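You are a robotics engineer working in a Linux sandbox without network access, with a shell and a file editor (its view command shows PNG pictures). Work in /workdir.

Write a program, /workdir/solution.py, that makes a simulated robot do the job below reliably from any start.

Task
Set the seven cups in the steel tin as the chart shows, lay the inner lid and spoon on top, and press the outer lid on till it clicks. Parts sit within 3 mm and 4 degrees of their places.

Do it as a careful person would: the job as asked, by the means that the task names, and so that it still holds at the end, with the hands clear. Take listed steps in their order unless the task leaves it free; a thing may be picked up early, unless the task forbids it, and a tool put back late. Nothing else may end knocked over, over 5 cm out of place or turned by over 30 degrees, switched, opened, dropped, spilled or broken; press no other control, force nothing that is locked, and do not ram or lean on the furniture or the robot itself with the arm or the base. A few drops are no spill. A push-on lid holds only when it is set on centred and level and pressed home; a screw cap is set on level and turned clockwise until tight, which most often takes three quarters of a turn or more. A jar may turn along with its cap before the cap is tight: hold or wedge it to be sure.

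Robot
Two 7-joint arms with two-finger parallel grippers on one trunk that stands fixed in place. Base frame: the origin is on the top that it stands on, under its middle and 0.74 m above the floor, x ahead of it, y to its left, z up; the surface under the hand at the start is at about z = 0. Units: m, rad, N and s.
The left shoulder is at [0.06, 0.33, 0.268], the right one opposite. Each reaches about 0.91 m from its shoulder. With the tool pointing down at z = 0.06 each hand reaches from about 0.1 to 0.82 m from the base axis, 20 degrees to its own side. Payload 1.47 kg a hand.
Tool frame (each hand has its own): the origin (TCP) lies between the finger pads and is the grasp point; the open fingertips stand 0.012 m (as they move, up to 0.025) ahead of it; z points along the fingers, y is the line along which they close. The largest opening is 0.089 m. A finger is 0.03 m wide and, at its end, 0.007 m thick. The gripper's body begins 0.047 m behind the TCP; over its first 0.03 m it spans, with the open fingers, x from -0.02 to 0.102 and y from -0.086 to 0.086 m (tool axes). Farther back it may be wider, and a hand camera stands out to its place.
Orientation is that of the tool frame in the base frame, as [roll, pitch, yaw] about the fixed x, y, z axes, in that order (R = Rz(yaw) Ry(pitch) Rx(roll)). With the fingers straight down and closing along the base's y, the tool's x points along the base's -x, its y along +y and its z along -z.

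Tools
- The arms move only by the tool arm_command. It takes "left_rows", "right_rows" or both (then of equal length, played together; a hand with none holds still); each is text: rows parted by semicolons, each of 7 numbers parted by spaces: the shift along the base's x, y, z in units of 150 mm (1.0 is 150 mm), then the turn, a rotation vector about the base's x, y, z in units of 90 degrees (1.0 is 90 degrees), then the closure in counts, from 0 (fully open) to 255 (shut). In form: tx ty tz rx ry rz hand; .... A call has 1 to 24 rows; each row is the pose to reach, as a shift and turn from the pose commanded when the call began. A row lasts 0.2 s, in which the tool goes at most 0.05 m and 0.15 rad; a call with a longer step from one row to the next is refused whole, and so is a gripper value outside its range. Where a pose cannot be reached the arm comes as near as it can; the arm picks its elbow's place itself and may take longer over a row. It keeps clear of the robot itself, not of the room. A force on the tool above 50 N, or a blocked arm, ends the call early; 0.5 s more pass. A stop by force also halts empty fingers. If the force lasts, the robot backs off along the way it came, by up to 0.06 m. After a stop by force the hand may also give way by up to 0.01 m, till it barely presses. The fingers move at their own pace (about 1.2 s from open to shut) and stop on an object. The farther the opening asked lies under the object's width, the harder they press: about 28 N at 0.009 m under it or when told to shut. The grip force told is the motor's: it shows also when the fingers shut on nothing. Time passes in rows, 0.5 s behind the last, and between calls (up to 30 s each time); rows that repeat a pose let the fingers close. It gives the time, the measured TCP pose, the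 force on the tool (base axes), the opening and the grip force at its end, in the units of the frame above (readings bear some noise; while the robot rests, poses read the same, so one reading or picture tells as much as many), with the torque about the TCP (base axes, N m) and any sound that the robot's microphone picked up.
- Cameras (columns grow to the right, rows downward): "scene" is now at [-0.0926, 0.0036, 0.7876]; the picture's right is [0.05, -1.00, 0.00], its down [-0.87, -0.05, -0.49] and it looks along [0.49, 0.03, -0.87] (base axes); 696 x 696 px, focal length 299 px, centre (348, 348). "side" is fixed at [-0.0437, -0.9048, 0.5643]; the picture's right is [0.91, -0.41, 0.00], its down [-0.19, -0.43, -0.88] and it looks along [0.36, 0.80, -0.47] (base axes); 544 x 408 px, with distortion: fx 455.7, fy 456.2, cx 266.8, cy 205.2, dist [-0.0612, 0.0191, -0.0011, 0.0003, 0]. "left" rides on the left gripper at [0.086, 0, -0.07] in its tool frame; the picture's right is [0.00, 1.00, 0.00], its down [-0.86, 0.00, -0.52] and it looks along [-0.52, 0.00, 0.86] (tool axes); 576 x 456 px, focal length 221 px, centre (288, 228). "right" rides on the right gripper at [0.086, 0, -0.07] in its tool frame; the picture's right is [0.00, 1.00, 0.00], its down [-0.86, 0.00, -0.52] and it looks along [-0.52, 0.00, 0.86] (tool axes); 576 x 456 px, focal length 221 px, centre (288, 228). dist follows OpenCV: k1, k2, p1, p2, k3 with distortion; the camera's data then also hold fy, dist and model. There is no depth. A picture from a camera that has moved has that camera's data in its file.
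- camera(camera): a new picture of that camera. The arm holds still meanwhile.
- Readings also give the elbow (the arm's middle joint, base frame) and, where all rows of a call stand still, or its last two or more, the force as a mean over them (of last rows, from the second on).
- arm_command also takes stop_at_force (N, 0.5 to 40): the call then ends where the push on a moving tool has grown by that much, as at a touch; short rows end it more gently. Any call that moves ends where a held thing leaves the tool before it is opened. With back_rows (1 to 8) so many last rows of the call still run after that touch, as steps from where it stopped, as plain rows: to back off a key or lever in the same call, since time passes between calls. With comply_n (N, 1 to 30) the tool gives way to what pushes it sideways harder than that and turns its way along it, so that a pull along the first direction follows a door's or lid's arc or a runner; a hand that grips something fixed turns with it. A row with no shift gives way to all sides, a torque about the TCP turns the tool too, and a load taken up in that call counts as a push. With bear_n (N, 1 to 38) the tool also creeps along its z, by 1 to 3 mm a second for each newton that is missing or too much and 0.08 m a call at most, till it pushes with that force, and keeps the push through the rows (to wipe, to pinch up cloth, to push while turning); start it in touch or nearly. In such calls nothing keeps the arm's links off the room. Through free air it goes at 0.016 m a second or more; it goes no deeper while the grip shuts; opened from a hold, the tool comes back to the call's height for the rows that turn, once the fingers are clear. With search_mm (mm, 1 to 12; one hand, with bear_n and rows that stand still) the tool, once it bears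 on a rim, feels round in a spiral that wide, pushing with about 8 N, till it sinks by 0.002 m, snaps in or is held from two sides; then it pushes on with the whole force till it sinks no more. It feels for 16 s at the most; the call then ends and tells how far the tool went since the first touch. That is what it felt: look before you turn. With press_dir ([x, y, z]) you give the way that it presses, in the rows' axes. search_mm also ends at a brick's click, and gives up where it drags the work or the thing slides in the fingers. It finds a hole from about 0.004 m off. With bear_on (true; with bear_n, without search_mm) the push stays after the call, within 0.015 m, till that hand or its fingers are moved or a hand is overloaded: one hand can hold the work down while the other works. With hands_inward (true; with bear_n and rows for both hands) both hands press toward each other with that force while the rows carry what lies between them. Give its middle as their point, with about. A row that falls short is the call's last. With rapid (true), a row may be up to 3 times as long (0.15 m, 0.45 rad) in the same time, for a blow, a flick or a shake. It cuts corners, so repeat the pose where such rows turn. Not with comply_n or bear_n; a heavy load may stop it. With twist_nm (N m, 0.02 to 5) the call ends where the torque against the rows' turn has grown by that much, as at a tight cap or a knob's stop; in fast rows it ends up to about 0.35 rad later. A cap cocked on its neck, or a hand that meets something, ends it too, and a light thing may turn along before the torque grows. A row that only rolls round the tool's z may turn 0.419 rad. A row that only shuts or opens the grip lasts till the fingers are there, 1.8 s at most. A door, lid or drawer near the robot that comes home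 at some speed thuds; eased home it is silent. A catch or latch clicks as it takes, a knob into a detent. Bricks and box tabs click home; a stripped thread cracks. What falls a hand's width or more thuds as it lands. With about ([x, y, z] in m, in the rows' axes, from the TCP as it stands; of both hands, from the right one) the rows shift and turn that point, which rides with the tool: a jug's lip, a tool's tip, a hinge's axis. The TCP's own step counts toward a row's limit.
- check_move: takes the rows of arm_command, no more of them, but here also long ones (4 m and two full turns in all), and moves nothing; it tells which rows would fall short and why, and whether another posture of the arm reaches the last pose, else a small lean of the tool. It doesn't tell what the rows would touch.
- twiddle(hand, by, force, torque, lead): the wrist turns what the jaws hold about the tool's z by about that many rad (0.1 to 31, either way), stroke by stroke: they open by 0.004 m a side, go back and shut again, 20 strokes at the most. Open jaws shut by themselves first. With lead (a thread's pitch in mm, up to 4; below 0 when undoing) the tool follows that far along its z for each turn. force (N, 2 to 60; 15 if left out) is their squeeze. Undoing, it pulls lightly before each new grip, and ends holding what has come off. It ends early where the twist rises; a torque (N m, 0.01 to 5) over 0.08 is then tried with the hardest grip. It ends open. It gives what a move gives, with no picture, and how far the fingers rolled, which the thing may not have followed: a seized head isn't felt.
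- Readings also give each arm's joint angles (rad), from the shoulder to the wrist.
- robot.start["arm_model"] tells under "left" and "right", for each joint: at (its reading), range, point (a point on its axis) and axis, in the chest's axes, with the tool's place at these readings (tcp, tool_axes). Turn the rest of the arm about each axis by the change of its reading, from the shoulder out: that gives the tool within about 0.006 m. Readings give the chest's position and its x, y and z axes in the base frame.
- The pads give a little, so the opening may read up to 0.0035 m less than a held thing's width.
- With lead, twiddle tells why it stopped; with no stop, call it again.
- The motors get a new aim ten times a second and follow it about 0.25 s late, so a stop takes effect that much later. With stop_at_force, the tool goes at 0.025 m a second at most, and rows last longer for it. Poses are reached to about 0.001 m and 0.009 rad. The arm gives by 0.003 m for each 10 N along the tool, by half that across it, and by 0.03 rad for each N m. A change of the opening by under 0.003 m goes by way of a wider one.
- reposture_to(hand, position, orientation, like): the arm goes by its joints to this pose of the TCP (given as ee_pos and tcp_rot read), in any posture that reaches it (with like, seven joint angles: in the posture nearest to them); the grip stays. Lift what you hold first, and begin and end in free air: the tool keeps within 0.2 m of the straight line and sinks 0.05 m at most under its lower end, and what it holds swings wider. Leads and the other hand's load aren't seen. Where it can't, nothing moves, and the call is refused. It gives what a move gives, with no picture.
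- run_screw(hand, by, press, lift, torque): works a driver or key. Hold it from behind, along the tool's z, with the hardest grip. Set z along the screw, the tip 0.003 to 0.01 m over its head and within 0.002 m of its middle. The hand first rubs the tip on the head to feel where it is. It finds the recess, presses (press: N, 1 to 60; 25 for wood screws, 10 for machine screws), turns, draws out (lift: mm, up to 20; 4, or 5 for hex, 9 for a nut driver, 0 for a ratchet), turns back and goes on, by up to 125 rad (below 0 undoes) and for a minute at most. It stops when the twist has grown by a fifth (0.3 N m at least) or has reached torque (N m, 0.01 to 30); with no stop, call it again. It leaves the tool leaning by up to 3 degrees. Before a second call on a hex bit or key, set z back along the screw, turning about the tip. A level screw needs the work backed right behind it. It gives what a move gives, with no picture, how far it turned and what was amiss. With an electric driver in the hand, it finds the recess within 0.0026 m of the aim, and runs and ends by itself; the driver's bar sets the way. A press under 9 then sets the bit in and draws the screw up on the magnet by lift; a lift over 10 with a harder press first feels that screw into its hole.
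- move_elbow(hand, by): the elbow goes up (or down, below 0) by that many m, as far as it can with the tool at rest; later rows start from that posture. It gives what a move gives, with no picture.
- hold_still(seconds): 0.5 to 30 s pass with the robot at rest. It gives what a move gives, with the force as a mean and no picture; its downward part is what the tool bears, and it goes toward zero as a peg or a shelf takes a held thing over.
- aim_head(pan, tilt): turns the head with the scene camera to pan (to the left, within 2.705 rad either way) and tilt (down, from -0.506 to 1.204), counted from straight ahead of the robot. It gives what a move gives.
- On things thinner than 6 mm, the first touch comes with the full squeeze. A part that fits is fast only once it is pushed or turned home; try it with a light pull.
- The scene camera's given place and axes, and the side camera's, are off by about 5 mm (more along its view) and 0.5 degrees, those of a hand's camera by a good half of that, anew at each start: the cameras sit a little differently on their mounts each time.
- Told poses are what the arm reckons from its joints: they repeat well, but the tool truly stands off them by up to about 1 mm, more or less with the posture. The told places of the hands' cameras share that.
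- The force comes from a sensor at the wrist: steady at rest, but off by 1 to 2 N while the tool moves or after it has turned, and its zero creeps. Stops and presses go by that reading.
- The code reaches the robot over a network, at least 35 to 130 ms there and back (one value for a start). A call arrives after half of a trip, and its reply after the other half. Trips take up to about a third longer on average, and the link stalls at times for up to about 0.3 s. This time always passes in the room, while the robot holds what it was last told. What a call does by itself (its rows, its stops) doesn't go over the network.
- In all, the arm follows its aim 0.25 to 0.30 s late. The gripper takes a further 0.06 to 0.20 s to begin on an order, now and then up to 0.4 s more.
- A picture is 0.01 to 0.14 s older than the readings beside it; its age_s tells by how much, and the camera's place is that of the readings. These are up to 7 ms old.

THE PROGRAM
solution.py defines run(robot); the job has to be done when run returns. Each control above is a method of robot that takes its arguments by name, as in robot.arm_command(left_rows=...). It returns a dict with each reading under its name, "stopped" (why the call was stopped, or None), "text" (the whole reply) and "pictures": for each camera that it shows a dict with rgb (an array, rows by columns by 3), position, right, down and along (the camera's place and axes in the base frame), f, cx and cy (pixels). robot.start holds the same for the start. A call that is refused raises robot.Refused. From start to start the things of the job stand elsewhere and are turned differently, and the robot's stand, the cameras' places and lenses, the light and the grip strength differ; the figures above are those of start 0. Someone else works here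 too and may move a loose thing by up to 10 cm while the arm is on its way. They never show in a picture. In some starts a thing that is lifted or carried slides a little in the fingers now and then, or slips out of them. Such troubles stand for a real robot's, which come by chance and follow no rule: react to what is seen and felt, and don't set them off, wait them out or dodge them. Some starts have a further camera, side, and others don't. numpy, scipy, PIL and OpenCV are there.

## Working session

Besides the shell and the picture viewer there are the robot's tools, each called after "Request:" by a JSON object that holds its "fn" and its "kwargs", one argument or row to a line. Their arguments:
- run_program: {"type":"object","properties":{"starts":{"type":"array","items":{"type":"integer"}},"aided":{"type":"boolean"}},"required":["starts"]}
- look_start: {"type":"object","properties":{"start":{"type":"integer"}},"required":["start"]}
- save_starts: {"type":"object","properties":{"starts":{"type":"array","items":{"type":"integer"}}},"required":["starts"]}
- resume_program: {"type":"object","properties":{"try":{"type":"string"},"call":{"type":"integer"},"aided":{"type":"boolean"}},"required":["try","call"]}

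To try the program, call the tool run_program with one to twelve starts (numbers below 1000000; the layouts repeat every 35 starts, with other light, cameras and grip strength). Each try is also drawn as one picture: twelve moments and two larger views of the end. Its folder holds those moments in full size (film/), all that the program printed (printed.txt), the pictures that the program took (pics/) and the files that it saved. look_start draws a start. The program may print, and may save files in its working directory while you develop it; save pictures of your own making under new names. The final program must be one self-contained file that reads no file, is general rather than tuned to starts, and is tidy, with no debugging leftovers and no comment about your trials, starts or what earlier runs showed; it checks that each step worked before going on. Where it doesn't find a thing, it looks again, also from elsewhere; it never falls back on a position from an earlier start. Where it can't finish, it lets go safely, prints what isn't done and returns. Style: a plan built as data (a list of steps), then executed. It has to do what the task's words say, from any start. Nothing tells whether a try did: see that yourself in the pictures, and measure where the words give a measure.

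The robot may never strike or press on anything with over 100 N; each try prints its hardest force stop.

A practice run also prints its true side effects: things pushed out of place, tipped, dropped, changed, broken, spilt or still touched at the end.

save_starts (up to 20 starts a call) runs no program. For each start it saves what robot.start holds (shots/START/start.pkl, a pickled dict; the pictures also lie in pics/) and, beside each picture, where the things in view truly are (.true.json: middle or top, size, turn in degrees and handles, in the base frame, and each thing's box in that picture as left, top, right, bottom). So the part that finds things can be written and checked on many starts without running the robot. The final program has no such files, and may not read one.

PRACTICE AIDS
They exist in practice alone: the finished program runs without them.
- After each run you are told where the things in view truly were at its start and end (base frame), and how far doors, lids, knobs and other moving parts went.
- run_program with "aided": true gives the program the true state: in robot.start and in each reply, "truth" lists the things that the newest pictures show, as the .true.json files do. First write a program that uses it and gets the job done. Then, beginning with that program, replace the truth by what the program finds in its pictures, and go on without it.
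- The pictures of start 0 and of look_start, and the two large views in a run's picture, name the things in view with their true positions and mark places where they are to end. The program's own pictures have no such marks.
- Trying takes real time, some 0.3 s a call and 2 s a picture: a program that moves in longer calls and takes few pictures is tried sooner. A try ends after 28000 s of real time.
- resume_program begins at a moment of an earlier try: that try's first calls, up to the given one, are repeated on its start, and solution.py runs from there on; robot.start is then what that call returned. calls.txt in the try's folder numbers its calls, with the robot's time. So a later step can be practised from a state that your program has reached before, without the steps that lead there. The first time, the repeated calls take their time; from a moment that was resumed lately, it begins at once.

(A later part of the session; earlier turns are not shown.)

```bash
cd /workdir/dev; cat src/4_rig.py src/5_scout.py; cat src/*.py debug.py > ../solution.py; python3 -m pyflakes <(cat src/*.py) 2>&1 | head
```

```text
# ---------------------------------------------------------------- the robot

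class Rig:
    """The arms and cameras, commanded in poses."""

    def __init__(self, robot):
        self.robot = robot
        self.state = robot.start
        self.opening = dict.fromkeys(BASES, WIDE_OPEN)
        self.mounts = dict.fromkeys(("scene", *BASES), np.zeros(6))

    def call(self, control, **arguments):
        try:
            self.state = control(**arguments)
        except self.robot.Refused as refusal:
            raise Blocked(str(refusal)) from None

    def frame(self, hand):
        axes = Rotation.from_euler("xyz", self.state[f"{hand}_tcp_rot"]).as_matrix()
        return np.array(self.state[f"{hand}_ee_pos"]), axes

    def pose(self, hand):
        position, axes = self.frame(hand)
        return np.r_[position, np.arctan2(axes[0, 1], -axes[1, 1]), np.arcsin(-axes[2, 0])]

    def width(self, hand):
        return self.state[f"{hand}_gripper_width"]

    def rows(self, hand, path):
        position, axes = self.frame(hand)
        turns = Rotation.from_matrix(tool_axes(path) @ axes.T).as_rotvec()
        for k in range(1, len(turns)):
            if np.linalg.norm(turns[k] - turns[k - 1]) > np.pi:
                turns[k] *= 1 - 2 * np.pi / np.linalg.norm(turns[k])
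        closure = round(255 * (1 - self.opening[hand] / WIDE_OPEN))
        rows = np.c_[(path[:, :3] - position) / 0.15, turns / (np.pi / 2)]
        text = "; ".join(" ".join(f"{v:.5f}" for v in row) + f" {closure}" for row in rows)
        return {f"{hand}_rows": text}

    def can_follow(self, hand, path, then=None):
        rows = path[np.unique(np.linspace(0, len(path) - 1, 22).round().astype(int))]
        if then is not None:
            rows = np.vstack([rows, then, path[-1]])
        try:
            return "fall short" not in self.robot.check_move(**self.rows(hand, rows))["text"]
        except self.robot.Refused:
            return False

    def command(self, hand, path, **options):
        """Play the path; give the reason if it was stopped."""
        for first in range(0, len(path), 24):
            self.call(self.robot.arm_command, **self.rows(hand, path[first:first + 24]), **options)
            if self.state["stopped"] or self.miss(hand, path[:first + 24][-1]) > 0.02:
                break
        return self.state["stopped"]

    def miss(self, hand, pose):
        return np.linalg.norm(self.pose(hand)[:3] - pose[:3])

    def follow(self, hand, path):
        stopped = self.command(hand, path)
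        if not stopped and 0.005 < self.miss(hand, path[-1]) < 0.02:
            stopped = self.command(hand, line(self.pose(hand), path[-1], 0.01))
        if stopped:
            raise Setback(stopped)
        if self.miss(hand, path[-1]) > 0.005:
            raise Blocked(f"the {hand} hand fell short")

    def move(self, hand, goal, pace=0.025):
        self.follow(hand, line(self.pose(hand), goal, pace))

    def feel(self, hand, goal):
        """Go slowly towards the goal; tell whether a touch ended the move."""
        touched = bool(self.command(hand, line(self.pose(hand), goal, 0.003), stop_at_force=3))
        if not touched and self.miss(hand, goal) > 0.005:
            raise Blocked(f"the {hand} hand fell short")
        return touched

    def stay(self, hand, rows=1, **options):
        still = f"0 0 0 0 0 0 {round(255 * (1 - self.opening[hand] / WIDE_OPEN))}"
        self.call(self.robot.arm_command, **{f"{hand}_rows": "; ".join([still] * rows)}, **options)

    def set_opening(self, hand, opening):
        self.opening[hand] = opening
        self.stay(hand)

    def untwist(self, hand, pose):
        """Go to a nearby pose by the joints, into the easy posture."""
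        orientation = Rotation.from_matrix(tool_axes(pose)).as_euler("xyz")
        self.call(self.robot.reposture_to, hand=hand, position=pose[:3].tolist(),
                  orientation=orientation.tolist(), like=easy_posture(hand, pose).tolist())

    def balls(self):
        """Middles and radii of balls that cover the robot, to tell what it hides from a camera."""
        links = [((0, 0, 0.03), (0, 0, 0.1), 0.05), ((0.035, 0, 0.12), (-0.09, 0, 0.3), 0.035)]
        hands = []
        for hand, base in BASES.items():
            position, axes = self.frame(hand)
            joints = [lifted(base, SHOULDER_Z), self.state[f"{hand}_elbow"], position - HAND * axes[:, 2]]
            plugs = lifted(base - (0.085, 0), 0.03)
            links += [(lifted(base, 0.03), plugs, 0.03), (lifted(base, 0.04), joints[0], 0.055),
                      (*joints[:2], 0.07), (*joints[1:], 0.07)]
            hands.append(hand_at(self.pose(hand), self.width(hand)))
        arms = [(np.linspace(a, b, 12), np.full(12, radius)) for a, b, radius in links]
        return [np.concatenate(parts) for parts in zip(*arms, *hands)]

    def view(self, reply, camera):
        return View(reply["pictures"][camera], self.mounts[camera], self.balls())

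    def look(self, camera):
        self.call(self.robot.hold_still, seconds=0.5)
        return self.view(self.robot.camera(camera=camera), camera)


# ---------------------------------------------------------------- getting about and looking

PARKING = {"left": ((0.46, 1.3, 0.24), (0.46, 1.9, 0.24), (0.3, 1.9, 0.24), (0.26, 0, 0.36), (0.26, -0.35, 0.36)),
           "right": ((0.46, -2.0, 0.24), (0.34, -2.0, 0.24), (0.3, -1.2, 0.24), (0.26, 0, 0.36), (0.26, 0.35, 0.36))}
LOOKOUTS = [(hand, (reach, bearing * (1 if hand == "right" else -1), 0.25, roll, 0))
            for reach, roll in ((0.3, 0), (0.45, 0), (0.3, 1.6)) for hand in ("right", "left")
            for bearing in (-0.5, 0.3, 1.1, 1.8, -1.3)]


class Scout:
    """Moves the hands through free air and keeps track of what stands where."""

    def __init__(self, robot):
        self.rig = Rig(robot)
        self.table = Table()
        self.hand = "right"     # the working hand
        self.parked = set()
        self.load = None
        self.packed = set()     # the parts that are in their places
        self.up = 0.0           # direction in the tin that is up on the chart
        self.chart = None
        self.overviews = []

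    def route(self, hand, goal, then=None):
        """A clear way to the goal that the arm can follow (and on to then), or None."""
        opening = self.rig.opening[hand] or self.rig.width(hand)
        paths = self.table.clear_paths(hand, self.rig.pose(hand), goal, opening, self.load)
        return next((path for path in islice(paths, 3) if self.rig.can_follow(hand, path, then)), None)

    def travel(self, hand, goal, then=None):
        path = self.route(hand, goal, then)
        if path is None:
            raise Blocked(f"no clear way for the {hand} hand")
        self.parked.discard(hand)
        self.rig.follow(hand, path)

    def visit(self, hand, polar):
        """Go to this polar pose if there is ample room; tell whether the hand is there."""
        goal = from_polar(hand, polar)
        try:
            if self.table.clearance(hand, goal, WIDE_OPEN) > 0.025:
                self.travel(hand, goal)
                return True
        except Blocked:
            pass
        return False

    def park(self, hand):
        if hand in self.parked:
            return
        if not any(self.visit(hand, (*place, 0, 0)) for place in PARKING[hand]):
            raise Setback(f"no room to park the {hand} hand")
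        self.rig.untwist(hand, self.rig.pose(hand))
        self.parked.add(hand)

    def work_with(self, hand):
        self.park(OTHER[hand])
        self.hand = hand

    def rise(self, z):
        pose = self.rig.pose(self.hand)
        if pose[2] >= z:
            return
        try:
            self.rig.move(self.hand, at_height(pose, z), 0.015)
        except Blocked:     # longer rows get past a spot at which the arm sticks
            self.rig.move(self.hand, at_height(pose, z), 0.045)

    def note(self, view):
        """Take in where the loose parts stand in this view, and which have gone."""
        table = self.table
        loose = set(SHAPES) - self.packed - {self.load and self.load.part}
        for part in loose & set(table.feet):
            shape, foot = SHAPES[part], table.feet[part]
            if view.doubt(foot) < shape.edge and view.shows_mat_at(foot + (0, 0, shape.rim), shape.edge):
                del table.feet[part]
        for sighting in find_parts(view):
            part, foot, doubt = sighting.part, sighting.foot, view.doubt(sighting.foot)
            if part in loose and not table.taken(part, foot):
                loose.remove(part)
                if (part not in table.feet or doubt < table.doubts[part]
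                        or np.linalg.norm(foot - table.feet[part]) > 2 * doubt):
                    table.put(part, foot, doubt, sighting.yaw)

    def measure(self, view, part):
        """Make the part's place exact from a near view. It is forgotten if it does not show there."""
        foot, yaw, shows = self.table.feet.pop(part, None), None, False
        if foot is not None and part == "spoon":
            foot, yaw, share = fit_spoon(view, foot, self.table.spoon_yaw, height_known=True)
            shows = share > 0.6
        elif foot is not None and part == "inner lid" and foot[2] > 0:
            foot, share = find_knob(view, foot)
            shows = share > 0.88
        elif foot is not None:
            shape = SHAPES[part]
            rim = find_rim(view, part, foot + (0, 0, shape.rim), shape.edge, 0.009, 0.001)
            foot = rim.middle - (0, 0, shape.rim)
            shows = rim.share > 0.4 and (part not in SPICES or cup_spice(view, rim.middle, part) == part)
        if not shows:
            raise Setback(f"the {part} does not show where it should")
        self.table.put(part, foot, 0.001, yaw)

    def overview(self, view):
        """Take in a wide view: the parts, what stands at the back, and the chart."""
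        self.note(view)
        if self.chart is None or len(self.overviews) < 8:
            self.overviews.append(view)
            self.up, self.table.stands = find_stands(self.overviews)
            self.chart = read_chart(self.overviews, self.table.stands)

    def search(self, found):
        """Look from ever other places till found() holds; tell whether it does."""
        for hand, polar in LOOKOUTS:
            if found():
                return True
            self.work_with(hand)
            if self.visit(hand, polar):
                self.overview(self.rig.look(hand))
                self.overview(self.rig.look("scene"))
        return found()

    def draw_in(self):
        """Bring both hands up and back, and the arms into their easy postures."""
        for hand in BASES:
            polar = to_polar(hand, self.rig.pose(hand))
            polar[[0, 2]] = min(polar[0], 0.32), 0.3
            self.rig.move(hand, from_polar(hand, polar))
        for hand in BASES:
            bearing = to_polar(hand, self.rig.pose(hand))[1]
            self.rig.untwist(hand, from_polar(hand, [0.3, bearing, 0.3, 0, 0]))

    def calibrate(self, hand):
        """Find how the hand's camera sits, by turning the hand above the tin; tell whether that worked."""
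        tin = SHAPES["tin"]
        self.work_with(hand)
        reach, bearing, *_ = to_polar(hand, np.r_[self.table.feet["tin"], 0, 0])
        views = [self.rig.look(hand) for roll in (-2.1, -0.7, 0.7, 2.1)
                 if self.visit(hand, (np.clip(reach, 0.235, 0.68), bearing, HOVER_Z + 0.01, roll, 0))]
        for view in views:
            self.note(view)
        if len(views) < 2 or "tin" not in self.table.feet:
            return False
        middle = self.table.feet["tin"][:2]
        for reach, stretch in ((0.016, 0.005), (0.004, 0.002)):
            rims = [find_rim(view, "tin", lifted(middle, tin.rim), tin.edge, reach, stretch) for view in views]
            mount, middle, misfit = fit_mount(views, rims)
        if min(rim.share for rim in rims) < 0.5 or misfit > 0.8:
            return False
        self.rig.mounts[hand] = mount
        self.table.put("tin", lifted(middle, 0), 0.001)
        return True

    def survey(self):
        """Find all the parts, read the chart and calibrate the hands' cameras."""
        self.overviews = [self.rig.view(self.rig.robot.start, camera) for camera in BASES]
        self.overview(self.rig.view(self.rig.robot.start, "scene"))
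        self.draw_in()
        self.overview(self.rig.look("scene"))
        for hand in BASES:
            self.park(hand)
            self.overview(self.rig.look(hand))
        self.overview(self.rig.look("scene"))
        for hand in BASES:
            if not any(self.search(lambda: "tin" in self.table.feet) and self.calibrate(hand) for _ in range(3)):
                raise Setback(f"the {hand} camera could not be checked against the tin")
        self.overview(self.rig.look("scene"))
        if not self.search(lambda: self.chart and len(self.table.feet) == len(SHAPES)):
            missing = set(SHAPES) - set(self.table.feet) or ["chart"]
            raise Setback("not found: " + ", ".join(missing))
python3.13: No module named pyflakes
```

```bash
cd /workdir/dev; cat src/3_vision.py
```

```text
# ---------------------------------------------------------------- seeing

GRID = 0.0025
TABLE = np.stack(np.meshgrid(np.arange(-0.3, 1.0, GRID), np.arange(-0.9, 0.9, GRID), indexing="ij"), -1)
RIM_WIDTH = 0.0015
MOUNT_SPREAD = np.repeat([0.003, 0.005], 3)
# Logarithms of a colour over the mat's: the mean, red less green, green less blue.
SPICE_TINTS = {"turmeric": (-0.04, 0.69, 1.1), "chili": (-0.36, 1.3, 0.32), "coriander": (0.23, 0.53, 0.44),
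               "mustard": (-0.77, 0.48, 0.03), "cardamom": (0.04, 0.21, 0.63), "cumin": (-0.22, 0.67, 0.34),
               "salt": (0.78, 0.37, 0.04)}
CHART_TINTS = {"turmeric": (0.13, 0.70, 1.1), "chili": (-0.18, 1.3, 0.18), "coriander": (0.49, 0.53, 0.42),
               "mustard": (-0.51, 0.53, 0.04), "cardamom": (0.23, 0.22, 0.68), "cumin": (-0.05, 0.70, 0.39),
               "salt": (0.82, 0.39, 0.03)}


def disc(middle, inner, outer):
    """Points on a level ring."""
    return middle + lifted(np.linspace(inner, outer, 8)[:, None, None] * unit(np.arange(24) * np.pi / 12), 0)


class View:
    """A picture and its camera. The mount shifts and turns the camera in its own axes."""

    def __init__(self, picture, mount, robot_balls):
        self.picture = picture
        self.centre = np.array([picture["cx"], picture["cy"]]) - 0.5
        self.set_mount(mount)
        self.rgb = picture["rgb"].astype(np.float32)
        self.open = self.not_behind(*robot_balls)
        red, green, blue = np.moveaxis(cv2.GaussianBlur(self.rgb, (0, 0), 0.7), -1, 0)
        redness = 2 * red / (green + blue + 1)
        cool = (green > 28) & (blue > 0.75 * green) & (self.open > 0)
        usual = np.median(np.append(redness[cool & (redness < 0.8)], 0.65))
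        self.mat = (cool & (redness < 1.28 * usual)).astype(np.float32)
        self.mat_colour = np.array(cv2.mean(self.rgb, self.mat.astype(np.uint8))[:3])

    def set_mount(self, mount):
        axes = np.array([self.picture[name] for name in ("right", "down", "along")]).T
        self.position = self.picture["position"] + axes @ mount[:3]
        self.axes = axes @ Rotation.from_rotvec(mount[3:]).as_matrix()

    def turned(self, rotation, about):
        """The same picture, as though the camera and all that it shows had been turned about a point."""
        view = copy(self)
        view.position, view.axes = about + rotation @ (self.position - about), rotation @ self.axes
        return view

    def rays(self, pixels):
        return lifted((pixels - self.centre) / self.picture["f"], 1) @ self.axes.T

    def points(self, pixels, z):
        """Where the rays through these pixels come to the height z."""
        rays = self.rays(pixels)
        return self.position + rays * (z - self.position[2]) / rays[..., 2:]

    def pixels(self, points):
        local = (points - self.position) @ self.axes
        return self.centre + self.picture["f"] * local[..., :2] / np.maximum(local[..., 2:], 1e-3)

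    def pixel_size(self, point):
        return np.linalg.norm(point - self.position) / self.picture["f"]

    def doubt(self, point):
        """How far off a thing may be that is found there."""
        return 0.02 * np.linalg.norm(point - self.position)

    def not_behind(self, middles, radii):
        """1 at the pixels that look past these balls, and not too flatly at the table."""
        height, width = self.rgb.shape[:2]
        rays = self.rays(np.stack(np.meshgrid(np.arange(1.5, width, 4), np.arange(1.5, height, 4)), -1))
        rays /= np.linalg.norm(rays, axis=-1, keepdims=True)
        middles = middles - self.position
        tangents = (middles**2).sum(1) - radii**2
        hidden = (rays @ middles[tangents > 0.001].T > np.sqrt(tangents[tangents > 0.001])).any(-1)
        free = (~hidden & (rays[..., 2] < -0.42)).astype(np.float32)
        return cv2.resize(free, (width, height), interpolation=cv2.INTER_NEAREST)

    def sample(self, image, points, outside=cv2.BORDER_CONSTANT):
        """The image at a table (rows by columns) of points."""
        pixels = np.clip(self.pixels(points), -9, 9999).astype(np.float32)
        return cv2.remap(image, pixels, None, cv2.INTER_LINEAR, borderMode=outside)

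    def from_above(self, z):
        """Where on the table's grid the view is open, and where it shows mat, for things at the height z."""
        return np.moveaxis(self.sample(np.dstack([self.open, self.mat]), lifted(TABLE, z)), -1, 0)

    def tints(self, points):
        red, green, blue = np.moveaxis(np.log((self.sample(self.rgb, points) + 10) / (self.mat_colour + 10)), -1, 0)
        return np.stack([(red + green + blue) / 3, np.minimum(red - green, 1.3), np.minimum(green - blue, 1.1)], -1)

    def shows_mat_at(self, middle, radius):
        return self.sample(self.mat, disc(middle, 0.002, radius)).mean() > 0.5


# -- finding the parts anywhere in a view

@dataclass
class Sighting:
    part: str
    foot: np.ndarray
    score: float
    yaw: float = 0.0


def band_mean(image, inner, outer):
    n = int(outer / GRID) + 1
    radii = np.hypot(*np.mgrid[-n:n + 1, -n:n + 1]) * GRID
    band = ((radii >= inner) & (radii < outer)).astype(np.float32)
    return cv2.filter2D(image, -1, band / band.sum(), borderType=cv2.BORDER_CONSTANT)


def find_discs(view, shape):
    """(score, middle) of the round things of this shape that have mat around them."""
    seen, mat = view.from_above(shape.rim)
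    score, r = 1, shape.edge
    for inner, outer, wanted in ((0, r - 0.008, seen - mat), (r - 0.008, r - 0.002, seen - mat),
                                 (r + 0.003, r + 0.008, mat)):
        share = band_mean(seen, inner, outer)
        score = score * band_mean(wanted, inner, outer) / np.maximum(share, 0.65)
    score = cv2.GaussianBlur(score, (0, 0), 0.7)
    peaks = (score > 0.6) & (score == maximum_filter(score, int(2 * r / GRID)))
    return [(value, lifted(xy, shape.rim)) for value, xy in zip(score[peaks], TABLE[peaks])]


def spice_misfit(tints, usual):
    """How far each tint is from each spice's usual one."""
    return np.linalg.norm((tints[..., None, :] - [usual[spice] for spice in SPICES]) * (0.5, 1, 1), axis=-1)


def cup_spice(view, middle, expected=None):
    """The spice whose colour shows there, or None. A close call goes to the expected one."""
    misfits = spice_misfit(np.median(view.tints(disc(middle, 0.003, 0.015)), axis=(0, 1)), SPICE_TINTS)
    misfits -= [0.06 * (spice == expected) for spice in SPICES]
    return SPICES[misfits.argmin()] if misfits.min() < 0.33 else None


def has_black_knob(view, middle):
    """Whether the disc that shows there is plain steel with the outer lid's knob on it."""
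    lid = SHAPES["outer lid"]
    middle = view.points(view.pixels(middle), lid.rim)
    knob = view.tints(disc(lifted(middle[:2], lid.top), 0.002, 0.024))
    around = view.tints(disc(middle, 0.04, 0.075))
    plain = np.percentile(around[..., 2], 85) < 0.3
    return plain and np.percentile(knob[..., 0], 15) < np.median(around[..., 0]) - 0.42


def spoon_sized_patches(mask):
    """The places on the table's grid of each such patch in the mask."""
    closed = cv2.morphologyEx(mask.astype(np.uint8), cv2.MORPH_CLOSE, np.ones((3, 3)))
    _, labels, stats, _ = cv2.connectedComponentsWithStats(closed)
    areas = stats[:, cv2.CC_STAT_AREA] * GRID**2
    return [TABLE[labels == label] for label in np.flatnonzero(np.abs(areas - 0.0011) < 0.0006)]


def find_spoon(view, z):
    """Sightings of yellow things of the spoon's size that lie at the height z. Glare may whiten the handle."""
    red, green, blue = np.moveaxis(view.sample(view.rgb * view.open[..., None], lifted(TABLE, z + 0.009)), -1, 0)
    brass = (red > 1.6 * blue + 5) & (green > 1.25 * blue) & (red > green)
    for xy in spoon_sized_patches(brass) + spoon_sized_patches(brass | (red > 200)):
        axis = np.linalg.svd(xy - xy.mean(0), full_matrices=False)[2][0]
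        axis *= np.sign((((xy - xy.mean(0)) @ axis)**3).sum())
        along = (xy - xy.mean(0)) @ axis
        bowl = lifted(xy.mean(0) + axis * (along.min() + 0.012), z + 0.009)
        on_mat = view.sample(view.mat, disc(bowl, 0.02, 0.028)).mean() > 0.4
        yellow = np.median(view.tints(disc(bowl, 0.002, 0.009))[..., 2]) > 0.7
        if 0.057 < np.ptp(along) < 0.088 and yellow and (on_mat or z > 0):
            yield Sighting("spoon", lifted(bowl[:2], z), 1, np.arctan2(axis[1], axis[0]))


def find_parts(view):
    """Sightings of all the parts that stand on the mat, the surest first."""
    sightings = list(find_spoon(view, 0))
    sightings += [Sighting(cup_spice(view, middle), middle * (1, 1, 0), score)
                  for score, middle in find_discs(view, CUP)]
    for part in ("tin", "inner lid", "outer lid"):
        sightings += [Sighting(part, middle * (1, 1, 0), score) for score, middle in find_discs(view, SHAPES[part])
                      if view.sample(view.open, disc(middle, 0, 0.015)).all()
                      and has_black_knob(view, middle) == (part == "outer lid")]
    return sorted((sighting for sighting in sightings if sighting.part), key=lambda sighting: -sighting.score)


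def find_in_tin(view, part, tin, z):
    """Sightings of a part that has come to lie in the tin with its foot at the height z."""
    if part == "spoon":
        return [spoon for spoon in find_spoon(view, z) if np.linalg.norm((spoon.foot - tin)[:2]) < 0.09]
    if part not in SPICES:
        return [Sighting(part, lifted(tin[:2], z), 1)] if part == "inner lid" else []
    feet = lifted(TABLE[np.linalg.norm(TABLE - tin[:2], axis=-1) < 0.064], z)
    marks = disc(np.array([0, 0, CUP.rim]), 0.008, 0.024).reshape(-1, 3)
    misfits = spice_misfit(view.tints(feet[:, None] + marks), SPICE_TINTS)[..., SPICES.index(part)]
    return [Sighting(part, feet[np.minimum(misfits, 0.4).mean(1).argmin()], 1)]


# -- the back of the table

def bare_mat(views):
    """The places on the table at which any of the views looks steeply at the mat."""
    bare = np.zeros(TABLE.shape[:2], bool)
    for view in views:
        steep = np.linalg.norm(TABLE - view.position[:2], axis=-1) < 1.5 * view.position[2]
        bare |= steep & (view.from_above(0)[1] > 0.5)
    bare = cv2.morphologyEx(bare.astype(np.uint8), cv2.MORPH_OPEN, np.ones((3, 3)))
    _, labels, stats, _ = cv2.connectedComponentsWithStats(bare)
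    return TABLE[(bare > 0) & (stats[labels, cv2.CC_STAT_AREA] * GRID**2 > 0.01)]


def stand_on(a, b, views, bare):
    """The upright carton or the leaning board whose front edge shows from a to b."""
    back, half = np.arctan2(a[0] - b[0], b[1] - a[1]), np.linalg.norm(b - a) / 2
    face = lifted(np.linspace(a, b, 15)[None] + 0.012 * unit(back), 0.06)
    tints = np.vstack([view.tints(face)[view.sample(view.open, face) > 0.99] for view in views])
    if ((tints[:, 1] > 0.45) & (tints[:, 2] > 0.27)).sum() > 0.35 * len(tints):
        return Stand((a + b) / 2, back, 2 * half + 0.02, 0.275)
    # Mat shows behind a board's ends, so the edge may go on till there is mat right behind it.
    axes = unit(np.array([back, back + np.pi / 2]))
    behind, beside = axes @ (bare - (a + b) / 2).T
    beside = beside[np.abs(behind - 0.025) < 0.005]
    left, right = (max(side[side > 0].min(initial=half + 0.06), half) + 0.02 for side in (beside, -beside))
    return Stand((a + b) / 2 + (left - right) / 2 * axes[1], back, left + right, 0.275, BOARD_LEAN)


def find_stands(views):
    """The direction to the table's back, and what stands where the mat is seen to end there."""
    bare = bare_mat(views)
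    _, (length, width), angle = cv2.minAreaRect(np.float32(bare * 1000))
    up = wrap(2 * np.radians(angle) + np.pi * (length > width)) / 2
    axes = unit(np.array([up, up + np.pi / 2]))
    backs, lefts = axes @ bare.T
    wall, columns = np.percentile(backs, 99.8), np.arange(-1.4, 1.4, 0.005)
    ends = np.full(len(columns), wall - 0.2)
    for k, left in enumerate(columns):      # the mat ends at its first long gap; it may show again behind a board
        strip = np.sort(backs[(lefts <= left) & (lefts > left - 0.005) & (backs > wall - 0.32)])
        if len(strip):
            ends[k] = strip[np.diff(strip, append=np.inf) > 0.1][0]
    ends = median_filter(ends, 27) - 0.01
    corners = cv2.approxPolyDP(np.float32(np.c_[ends, columns] * 1000), 6, False)[:, 0] / 1000 @ axes
    edges = [(a, b) for a, b in zip(corners, corners[1:]) if (b - a) @ axes[1] > 0.8 * np.linalg.norm(b - a)]
    return up, [Stand(wall * axes[0], up, 5, 5), *(stand_on(a, b, views, bare) for a, b in edges)]


def chart_readings(view, stand):
    """(misfit, spices) for each place along a leaning stand at which the chart might be."""
    left = lifted(unit(stand.back + np.pi / 2), 0)
    slope = lifted(np.sin(stand.lean) * unit(stand.back), np.cos(stand.lean))
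    discs = np.vstack([(0, 0), 0.083 * unit(np.arange(6) * np.pi / 3)]) + (0.138, 0)
    marks = (discs[:, None] + 0.021 * unit(np.arange(16) * np.pi / 8)) @ np.array([slope, left])
    for along in np.arange(-stand.length / 2, stand.length / 2, 0.01):
        points = lifted(stand.foot, 0) + along * left + marks
        shown = view.sample(view.open, points).min(1) > 0.5
        if shown.sum() >= 6:
            misfits = np.ones((7, 7)) * 0.3
            misfits[shown] = np.median(spice_misfit(view.tints(points)[shown], CHART_TINTS), axis=1)
            rows, spices = linear_sum_assignment(misfits)
            yield np.sqrt((misfits[rows, spices]**2).mean()), [SPICES[k] for k in spices]


def read_chart(views, stands):
    """The spices on the chart: the middle one, then the ring anticlockwise from the top; or None."""
    readings = [reading for view, stand in product(views, stands) if stand.lean
                for reading in chart_readings(view, stand)]
    misfit, spices = min(readings, default=(1, None))
    return spices if misfit < 0.2 else None


# -- measuring a part whose place is roughly known

@dataclass
class Rim:
    middle: np.ndarray
    radius: float
    share: float            # of the circle in view that shows as an edge
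    pixels: np.ndarray


def salt_on_mat(part, middle):
    return part == "salt" and middle[2] < CUP.rim + 0.002


def rim_edges(view, middle, radii, angles, part):
    """How strongly each radius at each angle looks like the outer edge of a steel rim."""
    fan = unit(angles[:, None] + np.linspace(-0.025, 0.025, 5)).reshape(-1, 2)
    strip = view.sample(view.rgb, middle + lifted(radii[:, None, None] * fan, 0), cv2.BORDER_REPLICATE)
    strip = strip.reshape(len(radii), len(angles), -1, 3).mean(2)
    step = radii[1] - radii[0]
    per_pixel = view.pixel_size(middle) / step
    slope = gaussian_filter1d(strip, 0.6 * per_pixel, axis=0, order=1, mode="nearest") * per_pixel
    edges = np.clip(-slope[..., 0], 0, None)        # the red falls from the rim outward
    if salt_on_mat(part, middle):                   # and it falls more than the green
        edges = np.clip(slope[..., 1] - 2 * slope[..., 0], 0, None)
    elif part in SPICES and part != "salt":         # the blue rises from the spice to the rim
        edges += np.clip(np.roll(slope[..., 2], round(RIM_WIDTH / step), axis=0), 0, None)
    elif part == "outer lid":                       # its lip shows on the camera's side
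        x, y, _ = view.position - middle
        edges[:, np.cos(angles - np.arctan2(y, x)) > 0.77] = 0
    return edges


def find_rim(view, part, guess, radius, reach, stretch):
    """The level circle within reach of the guess whose radius is off by stretch at most."""
    angles, step = np.linspace(0, 2 * np.pi, 96, endpoint=False), 0.00025
    rays, span = unit(angles), 1.5 * reach + stretch + 0.003
    radii = np.arange(max(radius - span, 0.004), radius + span, step)
    edges = rim_edges(view, guess, radii, angles, part)
    votes = maximum_filter1d(edges / (edges + 10), 3, axis=0)
    if part not in SPICES or salt_on_mat(part, guess):  # the outermost edge has the mat beside it
        beside = (radii + 3 * view.pixel_size(guess))[:, None, None] * rays
        votes *= 0.4 + view.sample(view.mat, guess + lifted(beside, 0))
    shifts = np.array(list(product(np.arange(-reach, reach + 1e-6, 0.00075), repeat=2)))
    sizes = radius + np.arange(-stretch, stretch + 1e-6, 0.0005)
    along = shifts @ rays.T
    ends = along + np.sqrt(np.clip(sizes[:, None, None]**2 - (shifts**2).sum(1)[:, None] + along**2, 0, None))
    rows = np.clip(((ends - radii[0]) / step).round().astype(int), 0, len(radii) - 1)
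    size, shift = np.unravel_index(votes[rows, np.arange(len(rays))].sum(-1).argmax(), rows.shape[:2])
    circle = np.r_[guess[:2] + shifts[shift], sizes[size]]

    def errors(circle):
        return np.r_[np.linalg.norm(points - circle[:2], axis=1) - circle[2], 0.3 * (circle[2] - radius)] * 1000

    for window in (0.0016, 0.001):
        radii = circle[2] + np.arange(-40, 41) * 0.0001
        near = np.abs(radii - circle[2]) < window
        edges = rim_edges(view, lifted(circle[:2], guess[2]), radii, angles, part)[near]
        peaks = edges.argmax(0)
        good = (edges.max(0) > 4) & (peaks > 0) & (peaks < len(edges) - 1)
        points = circle[:2] + (radii[near][peaks, None] * rays)[good]
        circle = least_squares(errors, circle, loss="cauchy", f_scale=0.3, x_scale=0.001).x
    points = points[np.abs(errors(circle)[:-1]) < 0.6]
    middle = lifted(circle[:2], guess[2])
    in_view = view.sample(view.open, middle + lifted(circle[2] * rays[None], 0)).sum()
    return Rim(middle, circle[2], len(points) / max(in_view, len(rays) / 2), view.pixels(lifted(points, guess[2])))


def fit_held(view, part, guess):
    """(foot, share of the rim that shows) of a round part in the fingers, which may have slid any way."""
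    shape = SHAPES[part]

    def fit(rise):
        rim = find_rim(view, part, guess + (0, 0, shape.rim + rise), shape.edge, 0.011, 0.1 * shape.edge)
        return rim.share, rim.middle - (0, 0, shape.rim), (view.position - rim.middle) * (1 - shape.edge / rim.radius)

    share, foot, nearer = fit(0)
    if np.linalg.norm(foot - guess) < 0.0015 and np.linalg.norm(nearer) < 0.0035:
        return foot, share
    share, foot, nearer = max(map(fit, (0, 0.01, -0.01)), key=lambda found: found[0])
    return foot + nearer, share


def find_knob(view, guess):
    """(foot, share of the outline that shows) of the inner lid, by the flat top of its knob."""
    grey = cv2.GaussianBlur(view.rgb.mean(2), (0, 0), 0.6)
    slopes = np.hypot(*np.gradient(grey))
    feet = guess + lifted(np.array(list(product(np.arange(-0.015, 0.015, 0.0005), repeat=2))), 0)
    rays, top = unit(np.arange(32) * np.pi / 16), SHAPES["inner lid"].top
    flat, *outline = (view.sample(slopes, feet[:, None] + lifted(radius * rays, top))
                      for radius in (0.007, 0.0098, 0.0106))
    votes = np.tanh((np.maximum(*outline) - flat) / 4)
    best = votes.sum(1).argmax()
    return feet[best], (votes[best] > 0.3).mean()


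def spoon_outline(towards):
    """Points (along, across, z) on the spoon's outline and their outward normals, seen from that direction."""
    angles = np.array([a for a in np.arange(0.5, 5.9, 0.15) if np.cos(a - towards) < 0.2])
    outline = [(*0.0135 * unit(a), 0.013, *unit(a)) for a in angles]
    outline += [(x, side * (0.0028 + 0.05 * x), 0.0157 - 0.233 * x, 0, side)
                for x, side in product(np.arange(0.022, 0.058, 0.003), (-1, 1))]
    outline += [(SPOON_LENGTH, y, 0.002, 1, 0) for y in np.linspace(-0.004, 0.004, 8)]
    return np.array(outline)[:, :3], lifted(np.array(outline)[:, 3:], 0)


def fit_spoon(view, foot, yaw, height_known):
    """(foot, yaw, share of the outline that shows) of the spoon near this guess."""
    contrast = view.rgb @ np.float32([0.5, 0.5, -1] if foot[2] > 0.02 else [1, 0, -0.5])    # with steel or mat
    sight = (view.position - foot) / (view.position - foot)[2]
    points, normals = spoon_outline(np.arctan2(sight[1], sight[0]) - yaw)
    steps = np.arange(-3, 4)
    tries = np.array(list(product(steps, steps, steps, [0] if height_known else steps[1:-1])))

    def refined(foot, yaw, sizes):
        for size in sizes:
            feet = foot + size * (lifted(tries[:, :2], 0) + 1.2 * tries[:, 3:] * sight)
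            yaws = yaw + size * tries[:, 2] / 0.04
            turns = Rotation.from_euler("z", yaws[:, None]).as_matrix().swapaxes(1, 2)
            inside, outside = (view.sample(contrast, feet[:, None] + (points + out * normals) @ turns)
                               for out in np.array([-1, 1]) * max(size, 0.0009))
            votes = np.tanh((inside - outside) / 60)
            best = votes.sum(1).argmax()
            foot, yaw = feet[best], yaws[best]
        return foot, yaw, votes[best]

    # Glare can whiten the handle and lead the coarse steps astray, so the fine ones also run alone.
    fits = [refined(foot, yaw, (*coarse, 0.0008, 0.0004, 0.0002)) for coarse in ((), (0.003, 0.0015))]
    foot, yaw, votes = max(fits, key=lambda fit: fit[2].sum())
    return foot, yaw, (votes > 0.2).mean()


def fit_mount(views, rims):
    """The camera's mount that puts the tin's rim, seen from all round, on one circle; its middle; the misfit."""
    def errors(x):
        misses = [x[:6] / MOUNT_SPREAD]
        for view, rim in zip(views, rims):
            view.set_mount(x[:6])
            points = view.points(rim.pixels, rim.middle[2])[:, :2]
            misses.append((np.linalg.norm(points - x[6:], axis=1) - SHAPES["tin"].edge) / 0.0008)
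        return np.concatenate(misses)

    start = np.r_[np.zeros(6), np.mean([rim.middle[:2] for rim in rims], 0)]
    limits = np.r_[4 * MOUNT_SPREAD, np.inf, np.inf]
    x = least_squares(errors, start, bounds=(-limits, limits), loss="soft_l1", x_scale=0.001).x
    return x[:6], x[6:], np.abs(errors(x)).mean()
```

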